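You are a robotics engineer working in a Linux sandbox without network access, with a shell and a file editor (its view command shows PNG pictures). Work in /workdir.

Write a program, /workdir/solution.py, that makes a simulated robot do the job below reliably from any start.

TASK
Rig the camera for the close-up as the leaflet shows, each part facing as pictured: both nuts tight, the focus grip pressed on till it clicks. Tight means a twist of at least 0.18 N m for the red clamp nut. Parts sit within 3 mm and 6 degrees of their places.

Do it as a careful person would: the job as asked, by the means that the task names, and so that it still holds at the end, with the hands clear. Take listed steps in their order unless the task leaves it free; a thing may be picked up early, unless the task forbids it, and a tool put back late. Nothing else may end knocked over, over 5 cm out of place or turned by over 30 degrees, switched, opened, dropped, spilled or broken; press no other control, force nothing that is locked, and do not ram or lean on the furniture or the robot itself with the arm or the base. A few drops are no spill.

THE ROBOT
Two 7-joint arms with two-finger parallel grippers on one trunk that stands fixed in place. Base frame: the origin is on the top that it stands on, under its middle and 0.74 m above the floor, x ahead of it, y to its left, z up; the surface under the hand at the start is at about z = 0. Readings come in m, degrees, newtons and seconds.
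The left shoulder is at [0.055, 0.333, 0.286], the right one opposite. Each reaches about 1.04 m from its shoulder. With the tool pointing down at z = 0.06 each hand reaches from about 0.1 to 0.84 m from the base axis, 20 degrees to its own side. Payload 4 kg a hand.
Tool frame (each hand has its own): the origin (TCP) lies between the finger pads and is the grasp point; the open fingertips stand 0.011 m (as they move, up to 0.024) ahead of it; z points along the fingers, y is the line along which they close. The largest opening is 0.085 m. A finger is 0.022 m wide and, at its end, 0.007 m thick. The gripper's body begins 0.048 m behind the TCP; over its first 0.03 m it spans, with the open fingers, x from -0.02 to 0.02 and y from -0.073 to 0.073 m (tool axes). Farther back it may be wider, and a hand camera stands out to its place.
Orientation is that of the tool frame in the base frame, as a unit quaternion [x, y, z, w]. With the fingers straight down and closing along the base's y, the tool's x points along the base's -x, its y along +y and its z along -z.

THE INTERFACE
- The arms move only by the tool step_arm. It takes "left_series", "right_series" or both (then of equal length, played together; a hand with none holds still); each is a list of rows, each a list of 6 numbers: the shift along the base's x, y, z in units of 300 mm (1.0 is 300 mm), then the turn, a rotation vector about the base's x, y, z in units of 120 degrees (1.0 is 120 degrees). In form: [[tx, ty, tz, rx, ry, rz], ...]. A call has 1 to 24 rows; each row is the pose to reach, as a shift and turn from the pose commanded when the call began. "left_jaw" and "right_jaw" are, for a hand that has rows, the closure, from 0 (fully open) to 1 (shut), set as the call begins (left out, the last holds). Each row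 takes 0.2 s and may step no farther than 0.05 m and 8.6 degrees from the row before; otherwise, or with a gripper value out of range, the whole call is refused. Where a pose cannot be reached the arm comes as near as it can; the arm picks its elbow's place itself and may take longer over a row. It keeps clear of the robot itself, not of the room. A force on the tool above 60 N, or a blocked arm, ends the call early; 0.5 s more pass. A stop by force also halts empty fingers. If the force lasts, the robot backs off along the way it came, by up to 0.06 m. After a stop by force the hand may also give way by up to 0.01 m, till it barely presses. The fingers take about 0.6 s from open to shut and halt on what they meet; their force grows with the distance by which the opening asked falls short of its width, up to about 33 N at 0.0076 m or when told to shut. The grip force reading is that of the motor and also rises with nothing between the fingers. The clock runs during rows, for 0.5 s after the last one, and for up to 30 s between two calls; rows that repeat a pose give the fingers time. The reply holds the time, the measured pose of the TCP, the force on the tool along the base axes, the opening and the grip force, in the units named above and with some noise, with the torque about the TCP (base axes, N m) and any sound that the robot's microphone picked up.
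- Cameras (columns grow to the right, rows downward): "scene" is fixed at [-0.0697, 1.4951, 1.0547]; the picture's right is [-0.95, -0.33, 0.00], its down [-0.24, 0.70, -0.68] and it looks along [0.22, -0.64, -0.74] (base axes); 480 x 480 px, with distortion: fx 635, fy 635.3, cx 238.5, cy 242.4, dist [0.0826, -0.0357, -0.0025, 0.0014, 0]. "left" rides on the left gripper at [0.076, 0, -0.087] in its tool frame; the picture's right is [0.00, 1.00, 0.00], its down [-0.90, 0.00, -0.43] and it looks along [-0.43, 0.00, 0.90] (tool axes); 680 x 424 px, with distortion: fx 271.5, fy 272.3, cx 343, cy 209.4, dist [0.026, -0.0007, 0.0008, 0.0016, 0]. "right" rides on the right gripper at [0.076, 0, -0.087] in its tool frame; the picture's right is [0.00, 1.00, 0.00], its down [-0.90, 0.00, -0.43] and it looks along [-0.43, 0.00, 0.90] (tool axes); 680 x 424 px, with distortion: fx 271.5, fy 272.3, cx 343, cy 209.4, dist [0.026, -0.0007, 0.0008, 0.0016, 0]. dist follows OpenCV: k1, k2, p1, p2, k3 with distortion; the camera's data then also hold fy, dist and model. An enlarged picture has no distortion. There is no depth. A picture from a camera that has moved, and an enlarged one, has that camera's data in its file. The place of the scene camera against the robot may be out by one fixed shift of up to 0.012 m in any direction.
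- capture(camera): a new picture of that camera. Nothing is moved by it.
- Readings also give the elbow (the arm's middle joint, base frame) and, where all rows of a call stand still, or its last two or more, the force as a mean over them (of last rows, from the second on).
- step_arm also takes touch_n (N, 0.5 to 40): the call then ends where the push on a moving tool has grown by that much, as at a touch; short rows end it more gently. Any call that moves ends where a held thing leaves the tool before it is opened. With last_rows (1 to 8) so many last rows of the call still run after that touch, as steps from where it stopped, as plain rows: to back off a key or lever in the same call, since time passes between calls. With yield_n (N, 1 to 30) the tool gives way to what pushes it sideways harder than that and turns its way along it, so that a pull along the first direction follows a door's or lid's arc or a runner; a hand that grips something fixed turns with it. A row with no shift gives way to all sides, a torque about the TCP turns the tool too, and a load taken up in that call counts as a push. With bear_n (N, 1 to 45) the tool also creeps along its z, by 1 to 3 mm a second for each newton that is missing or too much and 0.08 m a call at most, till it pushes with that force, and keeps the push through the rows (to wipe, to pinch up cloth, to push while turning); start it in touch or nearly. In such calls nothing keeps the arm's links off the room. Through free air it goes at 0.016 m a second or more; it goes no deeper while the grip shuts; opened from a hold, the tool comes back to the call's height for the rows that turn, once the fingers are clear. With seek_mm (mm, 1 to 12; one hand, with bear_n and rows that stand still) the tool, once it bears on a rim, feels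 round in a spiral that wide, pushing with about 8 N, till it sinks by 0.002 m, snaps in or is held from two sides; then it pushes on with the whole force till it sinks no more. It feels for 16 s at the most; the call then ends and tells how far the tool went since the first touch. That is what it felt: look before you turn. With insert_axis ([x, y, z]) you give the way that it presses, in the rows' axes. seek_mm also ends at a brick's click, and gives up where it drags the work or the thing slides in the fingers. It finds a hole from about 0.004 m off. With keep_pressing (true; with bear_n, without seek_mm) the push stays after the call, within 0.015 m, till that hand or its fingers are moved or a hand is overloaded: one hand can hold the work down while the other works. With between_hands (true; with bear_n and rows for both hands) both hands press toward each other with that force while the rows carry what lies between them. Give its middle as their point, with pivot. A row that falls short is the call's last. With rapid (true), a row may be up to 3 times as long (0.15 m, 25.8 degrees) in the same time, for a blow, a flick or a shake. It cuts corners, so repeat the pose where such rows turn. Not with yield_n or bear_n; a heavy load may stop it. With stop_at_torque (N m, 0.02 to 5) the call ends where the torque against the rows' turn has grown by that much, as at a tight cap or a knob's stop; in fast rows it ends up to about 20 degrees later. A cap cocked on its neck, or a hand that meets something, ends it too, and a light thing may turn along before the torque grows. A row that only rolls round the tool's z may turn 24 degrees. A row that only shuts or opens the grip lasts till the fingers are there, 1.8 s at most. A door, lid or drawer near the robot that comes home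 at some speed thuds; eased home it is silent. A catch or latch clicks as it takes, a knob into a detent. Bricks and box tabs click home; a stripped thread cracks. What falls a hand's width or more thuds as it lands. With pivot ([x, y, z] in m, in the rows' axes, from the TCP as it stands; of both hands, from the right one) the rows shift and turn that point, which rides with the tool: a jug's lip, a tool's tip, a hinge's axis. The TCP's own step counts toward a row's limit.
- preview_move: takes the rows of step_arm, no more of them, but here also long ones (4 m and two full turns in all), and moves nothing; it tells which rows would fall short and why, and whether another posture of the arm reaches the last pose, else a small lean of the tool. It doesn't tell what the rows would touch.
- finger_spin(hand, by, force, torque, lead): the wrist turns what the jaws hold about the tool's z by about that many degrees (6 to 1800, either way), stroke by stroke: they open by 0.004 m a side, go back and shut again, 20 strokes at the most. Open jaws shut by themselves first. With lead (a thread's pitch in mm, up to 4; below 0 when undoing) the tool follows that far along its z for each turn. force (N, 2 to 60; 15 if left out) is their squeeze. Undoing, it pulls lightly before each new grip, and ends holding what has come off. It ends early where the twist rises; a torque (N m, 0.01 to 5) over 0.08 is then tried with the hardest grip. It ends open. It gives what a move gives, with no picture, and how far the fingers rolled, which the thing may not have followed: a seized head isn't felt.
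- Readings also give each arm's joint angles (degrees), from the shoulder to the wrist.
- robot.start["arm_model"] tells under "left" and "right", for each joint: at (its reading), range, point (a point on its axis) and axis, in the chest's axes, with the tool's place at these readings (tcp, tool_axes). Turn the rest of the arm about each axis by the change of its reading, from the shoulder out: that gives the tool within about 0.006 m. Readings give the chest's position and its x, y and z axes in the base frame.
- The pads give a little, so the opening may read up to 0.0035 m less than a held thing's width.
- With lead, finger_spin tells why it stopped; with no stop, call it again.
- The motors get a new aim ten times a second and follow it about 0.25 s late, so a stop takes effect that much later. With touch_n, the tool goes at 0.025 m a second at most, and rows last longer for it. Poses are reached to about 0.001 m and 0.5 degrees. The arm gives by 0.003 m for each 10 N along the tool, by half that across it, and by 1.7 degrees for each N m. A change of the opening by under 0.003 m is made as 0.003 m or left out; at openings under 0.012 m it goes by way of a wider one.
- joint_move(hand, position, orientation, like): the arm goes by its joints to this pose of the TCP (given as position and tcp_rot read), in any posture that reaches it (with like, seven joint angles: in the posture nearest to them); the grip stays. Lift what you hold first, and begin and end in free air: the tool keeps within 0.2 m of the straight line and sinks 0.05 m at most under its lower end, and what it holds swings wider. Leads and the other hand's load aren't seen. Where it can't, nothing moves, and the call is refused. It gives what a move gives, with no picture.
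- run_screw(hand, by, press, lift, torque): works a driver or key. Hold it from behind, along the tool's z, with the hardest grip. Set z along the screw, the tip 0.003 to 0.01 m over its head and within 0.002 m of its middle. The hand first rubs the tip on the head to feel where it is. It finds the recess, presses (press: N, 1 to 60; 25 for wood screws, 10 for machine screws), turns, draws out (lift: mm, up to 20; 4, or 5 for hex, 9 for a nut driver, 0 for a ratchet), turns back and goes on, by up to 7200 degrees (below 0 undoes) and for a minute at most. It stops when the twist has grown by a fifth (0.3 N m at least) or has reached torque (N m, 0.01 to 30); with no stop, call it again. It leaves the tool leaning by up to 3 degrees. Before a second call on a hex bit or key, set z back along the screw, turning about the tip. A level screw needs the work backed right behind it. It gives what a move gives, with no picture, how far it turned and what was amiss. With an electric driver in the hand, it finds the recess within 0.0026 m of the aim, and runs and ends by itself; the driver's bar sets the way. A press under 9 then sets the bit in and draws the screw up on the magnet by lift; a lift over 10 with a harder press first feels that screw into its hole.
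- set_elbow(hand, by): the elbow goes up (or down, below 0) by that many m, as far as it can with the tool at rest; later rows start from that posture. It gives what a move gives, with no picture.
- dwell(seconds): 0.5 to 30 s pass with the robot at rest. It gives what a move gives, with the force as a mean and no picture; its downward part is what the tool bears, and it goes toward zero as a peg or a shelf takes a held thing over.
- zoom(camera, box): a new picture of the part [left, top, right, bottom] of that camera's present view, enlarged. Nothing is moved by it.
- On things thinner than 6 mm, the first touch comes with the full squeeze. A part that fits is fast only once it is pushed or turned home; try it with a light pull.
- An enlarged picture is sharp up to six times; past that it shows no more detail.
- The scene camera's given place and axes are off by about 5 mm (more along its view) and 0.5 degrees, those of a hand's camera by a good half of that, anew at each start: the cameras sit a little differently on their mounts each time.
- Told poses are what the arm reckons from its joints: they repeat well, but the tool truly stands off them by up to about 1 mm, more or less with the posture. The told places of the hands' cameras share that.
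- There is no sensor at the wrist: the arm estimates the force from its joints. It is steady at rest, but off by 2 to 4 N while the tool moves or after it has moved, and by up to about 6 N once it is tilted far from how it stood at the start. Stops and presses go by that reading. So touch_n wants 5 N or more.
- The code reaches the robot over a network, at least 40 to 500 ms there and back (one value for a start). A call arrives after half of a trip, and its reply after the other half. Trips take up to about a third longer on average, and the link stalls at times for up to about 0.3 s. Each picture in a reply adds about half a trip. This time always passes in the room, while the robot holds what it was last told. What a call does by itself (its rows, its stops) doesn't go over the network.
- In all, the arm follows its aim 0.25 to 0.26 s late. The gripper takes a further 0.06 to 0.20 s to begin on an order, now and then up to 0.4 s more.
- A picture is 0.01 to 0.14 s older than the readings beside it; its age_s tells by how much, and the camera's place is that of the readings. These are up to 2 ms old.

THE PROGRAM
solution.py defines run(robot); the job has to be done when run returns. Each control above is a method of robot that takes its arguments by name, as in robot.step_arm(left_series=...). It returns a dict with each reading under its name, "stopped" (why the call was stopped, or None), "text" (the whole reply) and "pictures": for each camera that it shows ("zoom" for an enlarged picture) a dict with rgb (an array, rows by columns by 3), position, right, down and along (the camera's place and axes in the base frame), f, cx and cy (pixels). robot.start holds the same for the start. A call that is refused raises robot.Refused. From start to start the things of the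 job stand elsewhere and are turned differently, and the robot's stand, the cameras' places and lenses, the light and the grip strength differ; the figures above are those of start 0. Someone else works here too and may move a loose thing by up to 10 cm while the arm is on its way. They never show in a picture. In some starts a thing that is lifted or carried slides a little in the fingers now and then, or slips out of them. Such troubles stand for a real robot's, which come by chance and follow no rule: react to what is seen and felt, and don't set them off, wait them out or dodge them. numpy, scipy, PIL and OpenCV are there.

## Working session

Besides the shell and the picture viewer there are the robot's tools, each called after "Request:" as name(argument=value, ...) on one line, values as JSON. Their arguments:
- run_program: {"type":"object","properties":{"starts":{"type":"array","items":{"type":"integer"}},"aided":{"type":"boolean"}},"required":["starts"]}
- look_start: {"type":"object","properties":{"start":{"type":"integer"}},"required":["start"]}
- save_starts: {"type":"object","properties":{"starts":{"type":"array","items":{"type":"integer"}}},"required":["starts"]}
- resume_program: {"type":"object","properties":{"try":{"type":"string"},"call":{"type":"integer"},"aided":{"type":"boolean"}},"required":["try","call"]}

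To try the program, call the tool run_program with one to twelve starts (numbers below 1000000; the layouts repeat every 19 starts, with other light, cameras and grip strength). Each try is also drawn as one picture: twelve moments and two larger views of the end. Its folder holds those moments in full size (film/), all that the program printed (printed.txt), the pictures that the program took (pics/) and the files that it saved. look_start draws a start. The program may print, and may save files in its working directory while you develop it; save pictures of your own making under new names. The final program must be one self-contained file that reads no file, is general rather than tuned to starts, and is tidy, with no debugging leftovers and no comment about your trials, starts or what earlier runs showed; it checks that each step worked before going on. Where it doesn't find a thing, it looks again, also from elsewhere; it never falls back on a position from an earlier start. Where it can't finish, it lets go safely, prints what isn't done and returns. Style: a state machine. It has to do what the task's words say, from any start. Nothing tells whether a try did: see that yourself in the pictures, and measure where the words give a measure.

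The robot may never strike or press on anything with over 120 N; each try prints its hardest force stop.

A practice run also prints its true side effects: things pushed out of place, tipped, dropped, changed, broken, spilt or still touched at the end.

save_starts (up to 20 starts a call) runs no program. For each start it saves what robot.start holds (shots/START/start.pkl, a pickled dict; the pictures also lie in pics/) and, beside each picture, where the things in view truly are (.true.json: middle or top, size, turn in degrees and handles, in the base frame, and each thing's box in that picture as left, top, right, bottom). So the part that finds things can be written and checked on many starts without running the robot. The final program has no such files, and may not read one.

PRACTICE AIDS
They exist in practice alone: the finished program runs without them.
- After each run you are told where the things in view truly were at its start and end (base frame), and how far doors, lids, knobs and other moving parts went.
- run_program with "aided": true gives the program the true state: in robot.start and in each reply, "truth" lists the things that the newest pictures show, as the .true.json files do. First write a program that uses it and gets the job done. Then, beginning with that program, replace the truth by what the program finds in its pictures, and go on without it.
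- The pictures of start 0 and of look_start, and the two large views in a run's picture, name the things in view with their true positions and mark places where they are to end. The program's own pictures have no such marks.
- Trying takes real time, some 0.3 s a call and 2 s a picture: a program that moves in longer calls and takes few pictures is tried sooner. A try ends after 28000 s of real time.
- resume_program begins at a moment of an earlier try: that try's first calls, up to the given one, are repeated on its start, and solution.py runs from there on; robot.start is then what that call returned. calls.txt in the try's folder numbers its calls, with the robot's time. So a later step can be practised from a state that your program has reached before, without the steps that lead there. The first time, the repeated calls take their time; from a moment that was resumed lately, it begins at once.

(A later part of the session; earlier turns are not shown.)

```bash
cd /workdir; cat w/src/40_bench.py w/src/50_arm.py
```

```text
# ---------------------------------------------------------------- what stands on the table

@dataclass(eq=False)
class Thing:
    """A recognised thing; `local` is its pose in its host's frame, or in the base frame if it has no host."""
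    kind: str
    local: np.ndarray
    host: 'Thing' = None

    @property
    def shape(self):
        return SHAPES[self.kind]

    @property
    def frame(self):
        return self.host.frame @ self.local if self.host else self.local

    @property
    def centre(self):
        return apply(self.frame, self.shape.middle)

    def put(self, frame, host=None):
        self.host, self.local = host, inverse(host.frame) @ frame if host else frame


def nearest_gap(points, solids, limit):
    """The least distance of the points from the (shape, pose) pairs, up to a limit."""
    low, high = points.min(0), points.max(0)
    for shape, frame in solids:
        corners = apply(frame, shape.corners)
        if (corners.min(0) - limit < high).all() and (corners.max(0) + limit > low).all():
            local = (points - frame[:3, 3]) @ frame[:3, :3]
            local = local[((local > shape.low - max(limit, 0)) & (local < shape.high + max(limit, 0))).all(1)]
            if len(local):
                limit = min(limit, shape.distance(local).min())
    return limit


def table_slack(kind):
    """The lens may lie in its cradle, and a rod in its rack or beside it."""
    return ON_TABLE + np.array([0, 0, {'lens': 3, 'rod': 1}.get(kind, 0) * MM, 0, 0, 0])


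class Bench:
    """The recognised things, the fixed obstacles and a map of where the table is bare."""

    def __init__(self, shoulders):
        self.things = []
        self.robot = [(SHAPES['trunk'], np.eye(4))] + [(SHAPES['column'], pose(*at[:2])) for at in shoulders]
        self.stands = []
        self.cells, self.bare = np.zeros((0, 3)), np.zeros(0, bool)
        self.clutter = None
        self.rejected = []

    def all_of(self, kind):
        return [thing for thing in self.things if thing.kind == kind]

    @property
    def sled(self):
        return self.all_of('sled')[0]

    def family(self, thing):
        """The thing and all that is mounted on it."""
        return [thing] + [member for child in self.things if child.host is thing for member in self.family(child)]

    def pieces(self, thing):
        return [(member.shape, inverse(thing.frame) @ member.frame) for member in self.family(thing)]

    def solids(self, *without):
        return [(thing.shape, thing.frame) for thing in self.things if thing not in without] + self.robot + self.stands

    def missing(self, kind):
        return max(sum(step[0] == kind for step in LEAFLET), 1) - len(self.all_of(kind))

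    def is_taken(self, shape, frame):
        """Whether a thing at this pose would lie inside something known."""
        core = apply(frame, (shape.probe[::4] + shape.middle) / 2)
        inside = sum(other.distance(apply(inverse(at), core)) < 0 for other, at in self.solids())
        return np.mean(inside > 0) > 0.12

    def best_match(self, kind, frame, views, reach, others):
        """Fits a kind near a pose, also turned end for end if that looks alike; gives its verdict and pose."""
        shape, starts = SHAPES[kind], [frame]
        if KINDS[kind].period == 360 and kind != 'sled':
            starts.append(frame @ shift(shape.middle) @ pose(yaw=180) @ shift(-shape.middle))
        frames = [fit(alone(shape), start, views, reach, table_slack(kind), others) for start in starts]
        return max(((judge(shape, at, views, others), at) for at in frames), key=lambda pair: pair[0].score)

    def recognise(self, kind, sweep, restings=None):
        """Adds as many things of a kind as are missing and can be made out in the sweep."""
        shape, traits = SHAPES[kind], KINDS[kind]
        guesses = [guess for resting in restings or [pose(z=traits.rest * MM)]
                   for guess in sweep.search(shape, resting, traits.period or 1, 14)]
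        guesses = [frame for _, frame in sorted(guesses, key=lambda guess: -guess[0])
                   if not any(name == kind and apart(frame, at)[0] < 0.015 for name, at in self.rejected)]
        while self.missing(kind) > 0:
            others = self.solids()
            guesses = [frame for frame in guesses if not self.is_taken(shape, frame)]
            matches = [self.best_match(kind, frame, sweep.views, 5 * MM, others) for frame in guesses[:4]]
            matches = [(verdict.score, at) for verdict, at in matches if not self.is_taken(shape, at)]
            score, frame = max(matches, key=lambda pair: pair[0], default=(0, None))
            if score < traits.proof:
                return
            self.things.append(Thing(kind, frame))

    def recognise_all(self, views):
        """Looks for everything that is missing in the kit's part of the table, large things first."""
        y = self.sled.frame[1, 3]
        sweep = Sweep(views, (-0.04, y - 0.46), (0.7, y + 0.42), 0.16)
        for kind in KINDS:
            if self.missing(kind) > 0 and kind in CARDS and self.all_of('card rack'):
                middle = self.all_of('card rack')[0].frame[:2, 3]
                self.recognise(kind, Sweep(views, middle - 0.08, middle + 0.08))
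            if self.missing(kind) > 0:
                self.recognise(kind, sweep)
            if kind == 'rod rack' and not self.stands:
                self.place_leaflets(views)
        return sweep

    def place_leaflets(self, views):
        """The leaflet leans behind the racks; the place to its right belongs to another job's leaflet."""
        guesses = [pose(*(rack.frame[:2, 3] + offset)) for kind, offset in
                   (('card rack', (0.035, 0.26)), ('rod rack', (0.045, 0))) for rack in self.all_of(kind)]
        guesses.append(pose(*(self.sled.frame[:2, 3] + (0.15, 0))))
        slack = ON_TABLE * [1, 1, 1, 1, 1, 0.05]
        frames = [fit(alone(SHAPES['leaflet']), guess, views, 0.012, slack, self.solids()) for guess in guesses]
        frame = max(frames, key=lambda at: judge(SHAPES['leaflet'], at, views, self.solids()).edges)
        self.stands = [(SHAPES['leaflet stand'], frame @ pose(y=y)) for y in (0, -0.68)]

    def map_table(self, sweep):
        """Marks where the table is bare, and where something low stands that is no part of the kit."""
        shares = []
        for layer in (0, 3):
            plain_sum, total = 0, 0
            for image, weight, view in sweep.flattened(layer):
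                colours = cv2.blur(image / view.grey, (3, 3))
                value, spread = colours.max(2), np.ptp(colours, axis=2)
                plain_sum += weight * ((spread < 0.11 * value) & (value > 0.55) & (value < 1.42))
                total += weight
            shares.append((plain_sum / (total + 1e-6), total))
        step = (slice(sweep.pad, -sweep.pad, 3),) * 2
        self.cells = np.dstack([sweep.grid[step], np.full(sweep.grid[step].shape[:2], 0.01)]).reshape(-1, 3)
        self.bare = ((shares[0][0] > 0.5) & (shares[0][1] > 0.3))[step].ravel()
        foreign = ((shares[1][0] < 0.12) & (shares[1][1] > 0.6))[step].ravel()
        for shape, frame in self.solids():
            foreign &= shape.distance(apply(inverse(frame), self.cells)) > 0.016
        self.clutter = cKDTree(np.vstack([self.cells[foreign], -UP]))

    def free_spots(self):
        """Places on bare table near the sled, each with the radius that is free round it."""
        taken = ~self.bare
        for shape, frame in self.solids():
            taken |= shape.distance(apply(inverse(frame), self.cells)) < 0.004
        room = cKDTree(self.cells[taken]).query(self.cells)[0]
        offset = self.cells - self.sled.centre
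        room[(np.abs(offset[:, 1]) > 0.37) | (self.cells[:, 0] > 0.5) | (self.cells[:, 0] < 0.05)] = 0
        spots = []
        while room.max() > 0.025 and len(spots) < 14:
            best = room.argmax()
            spots.append((self.cells[best, :2], room[best]))
            room[np.linalg.norm(self.cells - self.cells[best], axis=1) < 0.06] = 0
        return spots


# ---------------------------------------------------------------- the arms

UPPER_ARM, FOREARM, WRIST = 0.4208, 0.3143, 0.3095
FULL_OPENING = 0.0853
STRAIGHT_DOWN = np.diag([-1.0, 1.0, -1.0, 1.0])


class Setback(Exception):
    """A step did not work out; the state machine decides what to try next."""


def fingertip(width):
    """How far the fingertips stand ahead of the TCP at an opening."""
    return math.sqrt(0.0571 ** 2 - (width / 2 - 0.005) ** 2) - 0.032


@lru_cache(maxsize=None)
def gripper_shape(millimetres, slack=0.0):
    """Fingers, links and palm at an opening; slack (mm) pads them for hiding parts of a picture."""
    inner, tip = millimetres / 2, fingertip(millimetres * MM) / MM
    solids = [box(both(20 + slack), both(40), (-100, -47), DARK)]
    for side in (-1, 1):
        def slab(half, corners):
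            return (*(np.array([(x, side * y, z) for y, z in corners]) for x in both(half + slack)), DARK)
        near, far, end = inner - slack / 2, inner + 7.3 + slack, tip + 2 * slack
        solids += [slab(11, [(near, end), (far, end), (far, tip - 38), (near, tip - 38)]),
                   slab(9, [(inner + 7, tip - 9), (far + 2, tip - 9), (far + 3, tip - 38), (inner + 7, tip - 38)]),
                   slab(19.5, [(inner + 1, end - 38), (inner + 13, end - 34), (inner + 32 + slack, end - 46),
                               (72 + slack, -90), (8, -100)])]
    return Shape(solids)


WRIST_SKIN = Shape([drum(2, (0, 0), 40, (-310, -90), DARK), box((-53, -30), both(20), (-128, -78), DARK),
                    box((38, 96), both(20), (-112, -68), DARK), box((35, 92), both(47), (-180, -130), DARK)]).skin(0.02)


@lru_cache(maxsize=None)
def hand_skin(millimetres, spacing):
    """Surface points of the whole hand: the pads first, then the rest."""
    points = gripper_shape(millimetres).skin(spacing)
    pads = points[:, 2] > fingertip(millimetres * MM) - 0.034
    rest = points[~pads]
    rest = rest[np.unique(np.round(rest / 0.009), axis=0, return_index=True)[1]]
    return points[pads], np.vstack([rest, WRIST_SKIN])


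def tool_pose(position, yaw, lean=(0.0, 0.0)):
    """The tool pointing down at a yaw, then leaning about its own x and y (degrees)."""
    return pose(*position, yaw) @ STRAIGHT_DOWN @ turn([lean[0], lean[1], 0], 1)


def yaw_and_lean(tool):
    """The inverse of tool_pose for the orientation."""
    up = -tool[2, :3]
    axis = np.cross(up, UP)
    lean = unit(axis) * math.degrees(math.atan2(np.linalg.norm(axis), up[2]))
    return yaw_of(tool @ turn(-lean, 1) @ STRAIGHT_DOWN), lean[:2]


class Arm:
    """One arm with its gripper and hand camera."""

    def __init__(self, link, side):
        self.link, self.side, self.sign = link, side, 1 if side == 'left' else -1
        self.shoulder = np.array(link.reply['chest position']) if 'chest position' in link.reply else UP * 0.2856
        base = link.robot.start['arm_model'][side]['point']
        self.shoulder = self.shoulder + [base[0][0], base[0][1], base[1][2]]
        self.lens = link.robot.start['pictures'][side]
        self.told_mount = inverse(self.tool) @ frame_of(self.lens)
        self.correction = np.eye(4)
        self.calibrated = False

    def reading(self, name):
        return self.link.reply[f'{self.side}_{name}']

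    @property
    def tool(self):
        frame = shift(self.reading('position'))
        frame[:3, :3] = Rotation.from_quat(self.reading('tcp_rot')).as_matrix()
        return frame

    @property
    def width(self):
        return self.reading('grip_width')

    @property
    def mount(self):
        return self.told_mount @ self.correction

    def posture(self, tool):
        """Joint angles and elbow with the elbow up, or None where the pose is out of reach."""
        wrist = tool[:3, 3] - WRIST * tool[:3, 2] - self.shoulder
        cosine = (wrist @ wrist - UPPER_ARM ** 2 - FOREARM ** 2) / (2 * UPPER_ARM * FOREARM)
        if not -0.8 < cosine < 0.975:
            return None
        bend, bearing = math.acos(cosine), math.atan2(wrist[1], wrist[0])
        lift = (math.atan2(math.hypot(*wrist[:2]), wrist[2])
                - math.atan2(FOREARM * math.sin(bend), UPPER_ARM + FOREARM * cosine))
        out, aside = (np.array([math.cos(a), math.sin(a), 0]) for a in (bearing, bearing + math.pi / 2))
        forearm = out * math.sin(lift + bend) + UP * math.cos(lift + bend)
        under = out * math.cos(lift + bend) - UP * math.sin(lift + bend)
        hand = np.array([under, aside, forearm]) @ tool[:3, :3]
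        joints = np.degrees([-self.sign * bearing, lift, 0, bend, self.sign * math.atan2(hand[1, 2], hand[0, 2]),
                             math.acos(np.clip(hand[2, 2], -1, 1)), self.sign * math.atan2(-hand[2, 1], hand[2, 0])])
        if not 12 < joints[5] < 113 or abs(joints[0]) > 150 or abs(joints[4]) > 100:
            return None
        return joints, self.shoulder + UPPER_ARM * (out * math.sin(lift) + UP * math.cos(lift))

    def links(self, tool):
        """Points along the upper arm, forearm and hand, or None where the pose is out of reach."""
        posture = self.posture(tool)
        if posture is None:
            return None
        joints = [self.shoulder, posture[1], tool[:3, 3] - WRIST * tool[:3, 2], tool[:3, 3]]
        return np.vstack([np.linspace(a, b, 6) for a, b in zip(joints, joints[1:])])

    def polar(self, tool):
        """Radius and bearing from the shoulder, height, yaw and the two leans."""
        offset, (yaw, lean) = tool[:2, 3] - self.shoulder[:2], yaw_and_lean(tool)
        return np.r_[np.hypot(*offset), math.degrees(math.atan2(offset[1], offset[0])), tool[2, 3], yaw, lean]

    def at_polar(self, radius, bearing, height, yaw, *lean):
        place = apply(pose(*self.shoulder[:2], 0, bearing), (radius, 0, height))
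        return tool_pose(place, yaw, lean or (0, 0))

    def swing(self, start, goal, bulge=0.0, pace=1.0):
        """Poses on an arc round the shoulder; the hand rolls the way that keeps its last joint within range."""
        first, last = self.polar(start), self.polar(goal)
        postures = [self.posture(at) for at in (start, goal)]
        rolls = [posture[0][6] if posture else self.sign * wrap(at[1] + 180 - at[3])
                 for posture, at in zip(postures, (first, last))]
        yaw = first[3] + last[1] - first[1] - self.sign * (rolls[1] - rolls[0])
        last[3] = yaw + wrap(last[3] - yaw)
        step = last - first
        length = np.linalg.norm([abs(step[0]) + 3.2 * abs(bulge), step[2],
                                 math.radians(step[1]) * (max(first[0], last[0]) + max(bulge, 0))])
        count = int(max(length / 0.044, np.linalg.norm(step[3:]) / 7.5) / pace) + 1
        return [self.at_polar(*(first + step * t + [bulge * math.sin(math.pi * t), 0, 0, 0, 0, 0]))
                for t in np.arange(1, count + 1) / count]

    def play(self, poses, width=None, **options):
        """Runs through the poses, one a row; gives why it stopped early, or None."""
        for first in range(0, len(poses), 20):
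            now = self.tool
            steps = [difference(now, goal) for goal in poses[first:first + 20]]
            rows = [np.r_[step[:3] / 0.3, np.degrees(step[3:]) / 120].tolist() for step in steps]
            if width is not None:
                options[f'{self.side}_jaw'] = float(np.clip(1 - width / FULL_OPENING, 0, 1))
            reply = self.link.call('step_arm', **{f'{self.side}_series': rows}, **options)
            if reply['stopped']:
                return reply['stopped']
            distance, angle = apart(self.tool, poses[first:first + 20][-1])
            if 'out of reach' in reply['text'] and (distance > 3 * MM or angle > 1.5):
                return 'out of reach'
        return None

    def line(self, goal, pace=0.04, width=None, **options):
        """A straight move; pace is the length of a row."""
        return self.play(between(self.tool, goal, pace), width, **options)

    def set_width(self, width):
        self.play([self.tool], width)

    def look(self, points=None, margin=0.0):
        """A picture enlarged on the given points, or of the whole view."""
        size = np.array(self.lens['rgb'].shape[1::-1])
        low, high = np.zeros(2), size
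        if points is not None:
            wide = View(self.lens['rgb'], self.tool @ self.mount, self.lens['f'], self.lens['cx'], self.lens['cy'])
            pixels = np.clip(wide.project(points), 0, size)
            pad = margin * wide.f / np.linalg.norm(points.mean(0) - wide.eye) + 4
            low, high = np.maximum(pixels.min(0) - pad, 0), np.minimum(pixels.max(0) + pad, size)
            half = size / 2 * np.clip(((high - low) / size).max(), 0.2, 1)
            middle = np.clip((low + high) / 2, half, size - half)
            low, high = middle - half, middle + half
        picture = self.link.call('zoom', camera=self.side, box=[int(round(v)) for v in (*low, *high)])['pictures']['zoom']
        fingers = (gripper_shape(round(self.width / MM), 1.5), self.tool)
        return View(picture['rgb'], frame_of(picture) @ self.correction, picture['f'], picture['cx'], picture['cy'],
                    [fingers])


def between(start, goal, pace):
    """Evenly spaced poses on the straight way to the goal."""
    step = difference(start, goal)
    count = max(1, math.ceil(max(np.linalg.norm(step[:3]) / pace, math.degrees(np.linalg.norm(step[3:])) / 7)))
    return [nudged(start, step * (i + 1) / count) for i in range(count)]


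def frame_of(picture):
    frame = shift(picture['position'])
    frame[:3, :3] = Rotation.from_matrix(np.c_[picture['right'], picture['down'], picture['along']]).as_matrix()
    return frame


class Link:
    """The robot and its latest reply."""

    def __init__(self, robot):
        self.robot, self.reply = robot, robot.start

    def call(self, name, **arguments):
        try:
            reply = getattr(self.robot, name)(**arguments)
        except self.robot.Refused as refusal:
            raise Setback(f'{name} was refused: {refusal}') from None
        self.reply = {**self.reply, **reply}
        return reply
```

```bash
cd /workdir; cat w/src/60_planner.py w/src/70_pilot.py
```

```text
# ---------------------------------------------------------------- planning

PITCHES = (0, 12, -12, 24, -24, 36, -36, 48, -48, 60)
CARRY_HEIGHT, BACK_OFF = 0.085, 0.08
STAGING = 3.0
PICK_MARGINS, RELEASE_MARGINS = (9 * MM, 6 * MM, 4 * MM), (4 * MM, 2.5 * MM)


@dataclass(frozen=True, eq=False)
class Grasp:
    """The tool's pose in a part's frame, and the part's width between the pads."""
    tool: np.ndarray
    width: float
    pitch: float
    cost: float


@dataclass
class Access:
    """How the open hand gets to a grasp or away from it: its opening and the direction that leads away."""
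    opening: float
    way: np.ndarray
    straight: float
    cost: float


@dataclass
class Move:
    """One pick and place; the seat is in the host's frame, or on the table if there is no host."""
    arm: Arm
    part: Thing
    grasp: Grasp
    entry: Access
    host: Thing
    seat: np.ndarray
    exit: Access
    cost: float

    @property
    def goal(self):
        return self.host.frame @ self.seat if self.host else self.seat


@lru_cache(maxsize=None)
def grasps_of(kind):
    grasps = []
    for hold in KINDS[kind].holds:
        tip = fingertip(hold.width * MM)
        for yaw in range(0, 360, 180 if KINDS[kind].period else 30):
            for pitch in PITCHES:
                tool = tool_pose((0, 0, 0), hold.across + yaw, (0, pitch))
                lowest = apply(tool, [(x, 0, tip) for x in both(0.011)])[:, 2].min()
                contact = apply(tool, (-pitch / 48 * 6 * MM, 0, tip - 7 * MM))
                tool[:3, 3] = np.array([*hold.spot, hold.tips]) * MM - (*contact[:2], lowest)
                grasps.append(Grasp(tool, hold.width * MM, pitch, hold.cost + (pitch / 26) ** 2))
    return sorted(grasps, key=lambda grasp: grasp.cost)


@lru_cache(maxsize=None)
def coarse_skin(shape):
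    return shape.skin(0.012)


def raised(frame, height, way=UP):
    return shift(way * height) @ frame


class Planner:
    """Finds grasps, viewpoints and ways that the arms can take without touching anything."""

    def __init__(self, bench, arms):
        self.bench, self.arms = bench, arms
        self.rests = {arm: arm.tool for arm in arms}
        self.failed = []

    def reaches(self, arm, tool):
        """Whether the arm can take the pose, clear of the resting arm and of what is tall."""
        links = arm.links(tool)
        if links is None:
            return False
        other = next(other for other in self.arms if other is not arm)
        resting = other.links(self.rests[other])
        if resting is not None and np.linalg.norm(links[:, None] - resting, axis=2).min() < 0.16:
            return False
        return nearest_gap(links[6:-5], self.bench.robot[:1] + self.bench.stands, 0.07) >= 0.07

    def gap(self, tool, width, solids, limit, spacing=3.5 * MM):
        """The hand's room among the solids, up to a limit; the robot's own body counts as wider."""
        pads, rest = (apply(tool, points) for points in hand_skin(round(width / MM), spacing))
        if pads[:, 2].min() < 0.8 * MM or rest[:, 2].min() < 6 * MM:
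            return -1.0
        return min(nearest_gap(pads, solids, limit), nearest_gap(rest, solids, limit + 3 * MM) - 2 * MM,
                   nearest_gap(rest, self.bench.robot, limit + 11 * MM) - 10 * MM)

    def access(self, arm, shape, frame, grasp, solids, margins, straight):
        """The best way to take a part at this pose, or to leave it there; it moves straight up for a stretch."""
        tool, need = frame @ grasp.tool, margins[-1] * 0.4
        load = (shape, inverse(grasp.tool))

        def clear(poses, width, obstacles):
            return all(self.reaches(arm, at) and self.gap(at, width, obstacles, need) >= need for at in poses)

        top = raised(tool, straight)
        if not clear((tool, raised(tool, straight / 2), top), grasp.width, solids):
            return None
        ways = [way for way in (-tool[:3, 2], UP)[:2 if grasp.pitch else 1]
                if all(self.is_free(arm, raised(top, distance, way), grasp.width, solids, need, load)
                       for distance in (0.02, 0.045, BACK_OFF))]
        roll = max(abs(arm.posture(tool)[0][6]) - 150, 0) / 20
        for rank, margin in enumerate(margins):
            opening = min(max(grasp.width + 2 * margin, 0.0125), FULL_OPENING)
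            for way in ways:
                poses = [raised(tool, distance, way) for distance in (0, 0.01, 0.025, 0.05, BACK_OFF)]
                if clear(poses, opening, solids + [(shape, frame)]):
                    room = self.gap(tool, opening, solids, 2 * need)
                    pads = apply(tool, hand_skin(round(opening / MM), 0.01)[0])
                    cluttered = self.bench.clutter.query(pads)[0].min() < 7 * MM
                    return Access(opening, way, straight, 0.25 * rank + 0.8 * (2 - room / need) + 2 * cluttered + roll)
        return None

    def entry(self, arm, part, frame, grasp):
        if any(tried is grasp and by is arm and apart(at, frame)[0] < 0.01 for by, tried, at in self.failed):
            return None
        straight = KINDS[part.kind].guide * MM + 5 * MM if part.host else 0.022 if part.kind in CARDS else 0.012
        return self.access(arm, part.shape, frame, grasp, self.bench.solids(part), PICK_MARGINS, straight)

    def fittings(self, part, host, seat, keep=None):
        """The ways to put a part on its seat, cheapest first, each as a move without an entry."""
        traits, solids, moves = KINDS[part.kind], self.bench.solids(part), []
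        for arm in self.arms:
            for grasp in grasps_of(part.kind):
                if abs(grasp.pitch) > traits.pitch or keep and (arm, grasp) != keep:
                    continue
                for yaw in range(0, 360, traits.period or 30):
                    goal = raised(host.frame @ seat @ pose(yaw=yaw), traits.drop * MM)
                    access = self.access(arm, part.shape, goal, grasp, solids, RELEASE_MARGINS, (traits.guide + 15) * MM)
                    if access:
                        flipped = part.kind in CARDS and apart(part.frame, goal)[1] > 120
                        cost = grasp.cost + access.cost + 1.5 * flipped + 0.8 * (arm.side == 'right')
                        cost += abs(arm.posture(goal @ grasp.tool)[0][6]) / 90 * (part.kind == 'nut')
                        moves.append(Move(arm, part, grasp, None, host, seat @ pose(yaw=yaw), access, cost))
        return sorted(moves, key=lambda move: move.cost)

    def cheapest(self, fittings, frame, limit=math.inf):
        """The cheapest of the fittings that can start with the part at this pose."""
        best, entries = None, {}
        for move in fittings:
            if move.cost >= limit:
                break
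            if (move.arm, move.grasp) not in entries:
                entries[move.arm, move.grasp] = self.entry(move.arm, move.part, frame, move.grasp)
            entry = entries[move.arm, move.grasp]
            if entry and move.cost + entry.cost < limit:
                limit = move.cost + entry.cost
                best = replace(move, entry=entry, cost=limit)
        return best

    def staging(self, part, fittings, limit):
        """A move that sets the part down on bare table where one of the fittings can start."""
        picks = [(arm, grasp, self.entry(arm, part, part.frame, grasp)) for arm in self.arms for grasp in grasps_of(part.kind)]
        picks = sorted(((grasp.cost / 2 + entry.cost + 0.4 * (arm.side == 'right'), arm, grasp, entry)
                        for arm, grasp, entry in picks if entry), key=lambda pick: pick[0])[:6]
        best, shape, solids = None, part.shape, self.bench.solids(part)
        spots = [spot for spot, room in self.bench.free_spots() if room > np.hypot(*(shape.high - shape.low)[:2]) / 2 + 0.01]
        for spot in spots if picks and part.kind not in CARDS + ('rod',) else ():
            for yaw in range(0, 360, 45):
                seat = pose(*spot, -shape.low[2], yaw) @ shift(-shape.middle * [1, 1, 0])
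                later = self.cheapest(fittings, seat, limit - STAGING - picks[0][0])
                for cost, arm, grasp, entry in picks if later else ():
                    cost += STAGING + later.cost
                    access = cost < limit and self.access(arm, shape, seat, grasp, solids, PICK_MARGINS, 0.012)
                    if access and cost + access.cost < limit:
                        best = Move(arm, part, grasp, entry, None, seat, access, cost + access.cost)
                        limit = best.cost - 0.3
        return best

    def plan(self, part, host, seat):
        """The next move that brings the part toward its seat, or None."""
        fittings = self.fittings(part, host, seat)
        direct = self.cheapest(fittings, part.frame)
        if fittings and (not direct or direct.cost > fittings[0].cost + STAGING):
            return self.staging(part, fittings, direct.cost if direct else math.inf) or direct
        return direct

    def is_free(self, arm, tool, width, solids, room, load=None):
        """Whether the hand, with its (shape, pose in the tool's frame) load, has this much room."""
        if not self.reaches(arm, tool) or self.gap(tool, width, solids, room, 0.01) < room:
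            return False
        return not load or nearest_gap(apply(tool @ load[1], coarse_skin(load[0])), solids, room) >= room

    def route(self, arm, goal, width, solids, load=None):
        """Poses that lead up, round the shoulder and down to the goal, or None."""
        start = arm.tool
        if apart(start, goal)[0] < 0.06 and apart(start, goal)[1] < 30:
            poses = between(start, goal, 0.03)
            if all(self.is_free(arm, at, width, solids, 2 * MM, load) for at in between(start, goal, 0.01)):
                return poses
        hanging = [at[2, 3] - apply(at @ load[1], load[0].corners)[:, 2].min() if load else 0.025 for at in (start, goal)]
        for height in CARRY_HEIGHT + np.array([0, 0.03, 0.06, 0.09, 0.13, 0.17, 0.22]):
            ends = [raised(at, max(height + below - at[2, 3], 0)) for at, below in zip((start, goal), hanging)]
            rising, sinking = between(start, ends[0], 0.04), between(ends[1], goal, 0.04)
            if not all(self.is_free(arm, at, width, solids, MM, load) for at in rising[1:] + sinking[:-1]):
                continue
            for bulge in (0, 0.07, -0.07, 0.14, -0.14):
                fine = arm.swing(*ends, bulge, 0.5)
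                if all(self.is_free(arm, at, width, solids, 0.012 if 0 < i < len(fine) - 2 else 3 * MM, load)
                       for i, at in enumerate(fine)):
                    poses = rising + arm.swing(*ends, bulge) + sinking
                    return [at for at, last in zip(poses, [start] + poses) if not np.allclose(at, last)] or [goal]
        return None

    def vantage(self, arm, target, distance, yaw, lean=0.0, spread=40):
        """A free pose from which the camera sees the target, as near as can be to the wish."""
        solids = self.bench.solids()
        wishes = [(farther / 0.04 + abs(aside) / 25 + math.hypot(*tilt) / 14, farther, aside, tilt)
                  for farther in (0, 0.04, 0.09) for aside in range(-spread, spread + 1, 20)
                  for tilt in ((0, 0), (0, 15), (0, -15), (18, 0), (-18, 0), (0, 30), (0, -30), (33, 0), (-33, 0))]
        for _, farther, aside, tilt in sorted(wishes, key=lambda wish: wish[0]):
            tool = tool_pose(target, yaw + aside, np.add(tilt, (0, lean))) @ pose(z=-distance - farther)
            if self.is_free(arm, tool, FULL_OPENING, solids, 0.014):
                return tool
        return None


# ---------------------------------------------------------------- moving and measuring

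SURVEY_HEIGHT = 0.36
FIRST_STOPS = ((0.3, 60, 0), (0.55, 35, 12), (0.3, 10, 0), (0.55, -2, 12), (0.3, -35, 0))
MORE_STOPS = ((0.56, -35, 15), (0.68, -55, 25), (0.45, -68, 0), (0.53, 70, 12), (0.3, 100, 0))
ASSEMBLY_SLACK = np.r_[1.5 * MM, 1.5 * MM, 0.5 * MM, np.radians([0.15, 0.15, 0.6])]
SEATED_SLACK = np.r_[0.8 * MM, 0.8 * MM, 3 * MM, np.radians([1.5, 1.5, 1.5])]
GRIPPED_SLACK = np.r_[2 * MM, 0.5 * MM, 0.4 * MM, np.radians([0.3, 0.7, 0.5])]
CARRIED_SLACK = np.r_[2 * MM, 0.5 * MM, 2 * MM, np.radians([0.3, 4, 0.5])]


class Pilot:
    """Moves one arm at a time while the other rests, and measures things with its camera."""

    def __init__(self, robot):
        self.link = Link(robot)
        self.arms = [Arm(self.link, side) for side in ('left', 'right')]
        self.bench = Bench([arm.shoulder for arm in self.arms])
        self.planner = Planner(self.bench, self.arms)
        self.part, self.held = None, None

    def follow(self, poses, width=None, **options):
        stopped = self.arm.play(poses, width, **options)
        if stopped:
            raise Setback(f'the {self.arm.side} arm stopped: {stopped}')

    def travel(self, goal, width=None):
        """Goes to the goal by a free way, with whatever the hand holds."""
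        load = None if self.held is None else (self.part.shape, self.held)
        solids = self.bench.solids(self.part) if load else self.bench.solids()
        poses = self.planner.route(self.arm, goal, width or self.arm.width, solids, load)
        if not poses:
            raise Setback('there is no free way')
        self.follow(poses, width)

    def settle(self, goal):
        """Makes up what the arm fell short of a pose."""
        for _ in range(3):
            self.follow(between(self.arm.tool, goal, 0.03))
            distance, angle = apart(self.arm.tool, goal)
            if distance < 0.25 * MM and angle < 0.2:
                return

    def rest_pose(self, arm):
        """Folded and high: the left arm turned aside, the right one no farther than the kit needs."""
        if arm.side == 'left':
            return arm.at_polar(0.3, 100, SURVEY_HEIGHT, 280)
        aside = self.bench.sled.frame[1, 3] - 0.62 - arm.shoulder[1]
        bearing = math.degrees(math.asin(np.clip(aside / 0.27, -0.87, 0.77)))
        return arm.at_polar(0.27, bearing, SURVEY_HEIGHT, bearing + 180)

    def park(self):
        self.travel(self.planner.rests[self.arm], FULL_OPENING)

    def use(self, arm):
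        if arm is not self.arm:
            self.park()
            self.arm = arm

    def fold(self):
        """Raises both hands and draws the right one in, before anything is known of the table."""
        for self.arm in self.arms[::-1]:
            place = self.arm.polar(self.arm.tool)
            place[2] = SURVEY_HEIGHT
            self.follow(between(self.arm.tool, self.arm.at_polar(*place), 0.04), FULL_OPENING)
            if self.arm.side == 'right':
                self.follow(between(self.arm.tool, self.arm.at_polar(0.27, *place[1:]), 0.04))
            self.planner.rests[self.arm] = self.arm.tool

    def make_room(self):
        """Turns the right arm out of the kit's part of the table."""
        left, right = self.arms
        self.arm = right
        self.follow(right.swing(right.tool, self.rest_pose(right)))
        self.arm = left
        self.planner.rests = {arm: self.rest_pose(arm) for arm in self.arms}

    def look(self, points=None, margin=0.012):
        view = self.arm.look(points, margin)
        view.blockers += self.bench.robot
        return view

    def look_at(self, thing, margin=0.012):
        return self.look(apply(thing.frame, thing.shape.corners), margin)

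    def tour(self, stops, turned=0):
        """Whole pictures from high stops (radius, bearing, lean) of the left arm that lie over the kit."""
        self.use(self.arms[0])
        views = []
        for radius, bearing, lean in stops:
            tool = self.arm.at_polar(radius, bearing, SURVEY_HEIGHT + 0.01, bearing + 180 + turned, 0, lean)
            over_kit = all(-0.4 < tool[1, 3] - sled.frame[1, 3] < 0.5 for sled in self.bench.all_of('sled'))
            if over_kit and self.planner.reaches(self.arm, tool):
                self.travel(tool, FULL_OPENING)
                views.append(self.look())
        return views

    def circle(self, target, distance, turns, points=None, lean=0.0):
        """Pictures of a place with the hand turned by each of the angles from its middle roll."""
        bearing, views = self.arm.polar(shift(target))[1], []
        for angle in turns:
            tool = self.planner.vantage(self.arm, target, distance, bearing + 180 + angle, lean)
            if tool is not None:
                self.travel(tool, FULL_OPENING)
                views.append(self.look(points))
        return views

    def calibrate_on(self, thing, earlier=()):
        """Finds how the camera sits on the hand, from pictures all round a thing."""
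        top = max(apply(member.frame, member.shape.corners)[:, 2].max() for member in self.bench.family(thing))
        points = thing.centre + np.clip(apply(thing.frame, thing.shape.corners) - thing.centre, -0.08, 0.08)
        views = self.circle(thing.centre, top - thing.centre[2] + 0.06, (-135, -45, 45, 135), points)
        views += self.circle(thing.centre, top - thing.centre[2] + 0.17, (90, -90), points)
        if len(views) >= 3:
            frame, self.arm.correction = calibrate(
                self.bench.pieces(thing), thing.frame, views + list(earlier), self.arm.correction, 8 * MM,
                self.bench.solids(*self.bench.family(thing)))
            thing.put(frame, thing.host)
            self.arm.calibrated = thing is self.bench.sled

    def load(self):
        return [] if self.held is None else [(self.part.shape, self.arm.tool @ self.held)]

    def measure_assembly(self, views, reach, *without):
        """Fits the sled with all that is mounted on it; gives the share of its edges that were found."""
        sled = self.bench.sled
        members = [member for member in self.bench.family(sled) if member not in without]
        pieces = [(member.shape, inverse(sled.frame) @ member.frame) for member in members]
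        carried = [] if self.held is None else [self.part]
        others = self.bench.solids(*members, *carried) + self.load()
        sled.put(fit(pieces, sled.frame, views, reach, ASSEMBLY_SLACK, others))
        found = edges_of(pieces, sled.frame, views, MM, others)
        return np.concatenate([edges.matched for edges in found]).mean() if found else 0.0

    def measure_load(self, view, reach, slack):
        """Fits the held part; gives its pose in the tool's frame and the verdict on that."""
        tool, shape, others = self.arm.tool, self.part.shape, self.bench.solids(self.part)
        frame = fit(alone(shape), tool @ self.held, [view], reach, slack, others, tool[:3, :3])
        return inverse(tool) @ frame, judge(shape, frame, [view], others)

    def look_at_load(self):
        points = apply(self.arm.tool @ self.held, self.part.shape.corners)
        return self.look(np.clip(points, *(self.arm.tool[:3, 3] + side for side in both(0.09))))
```

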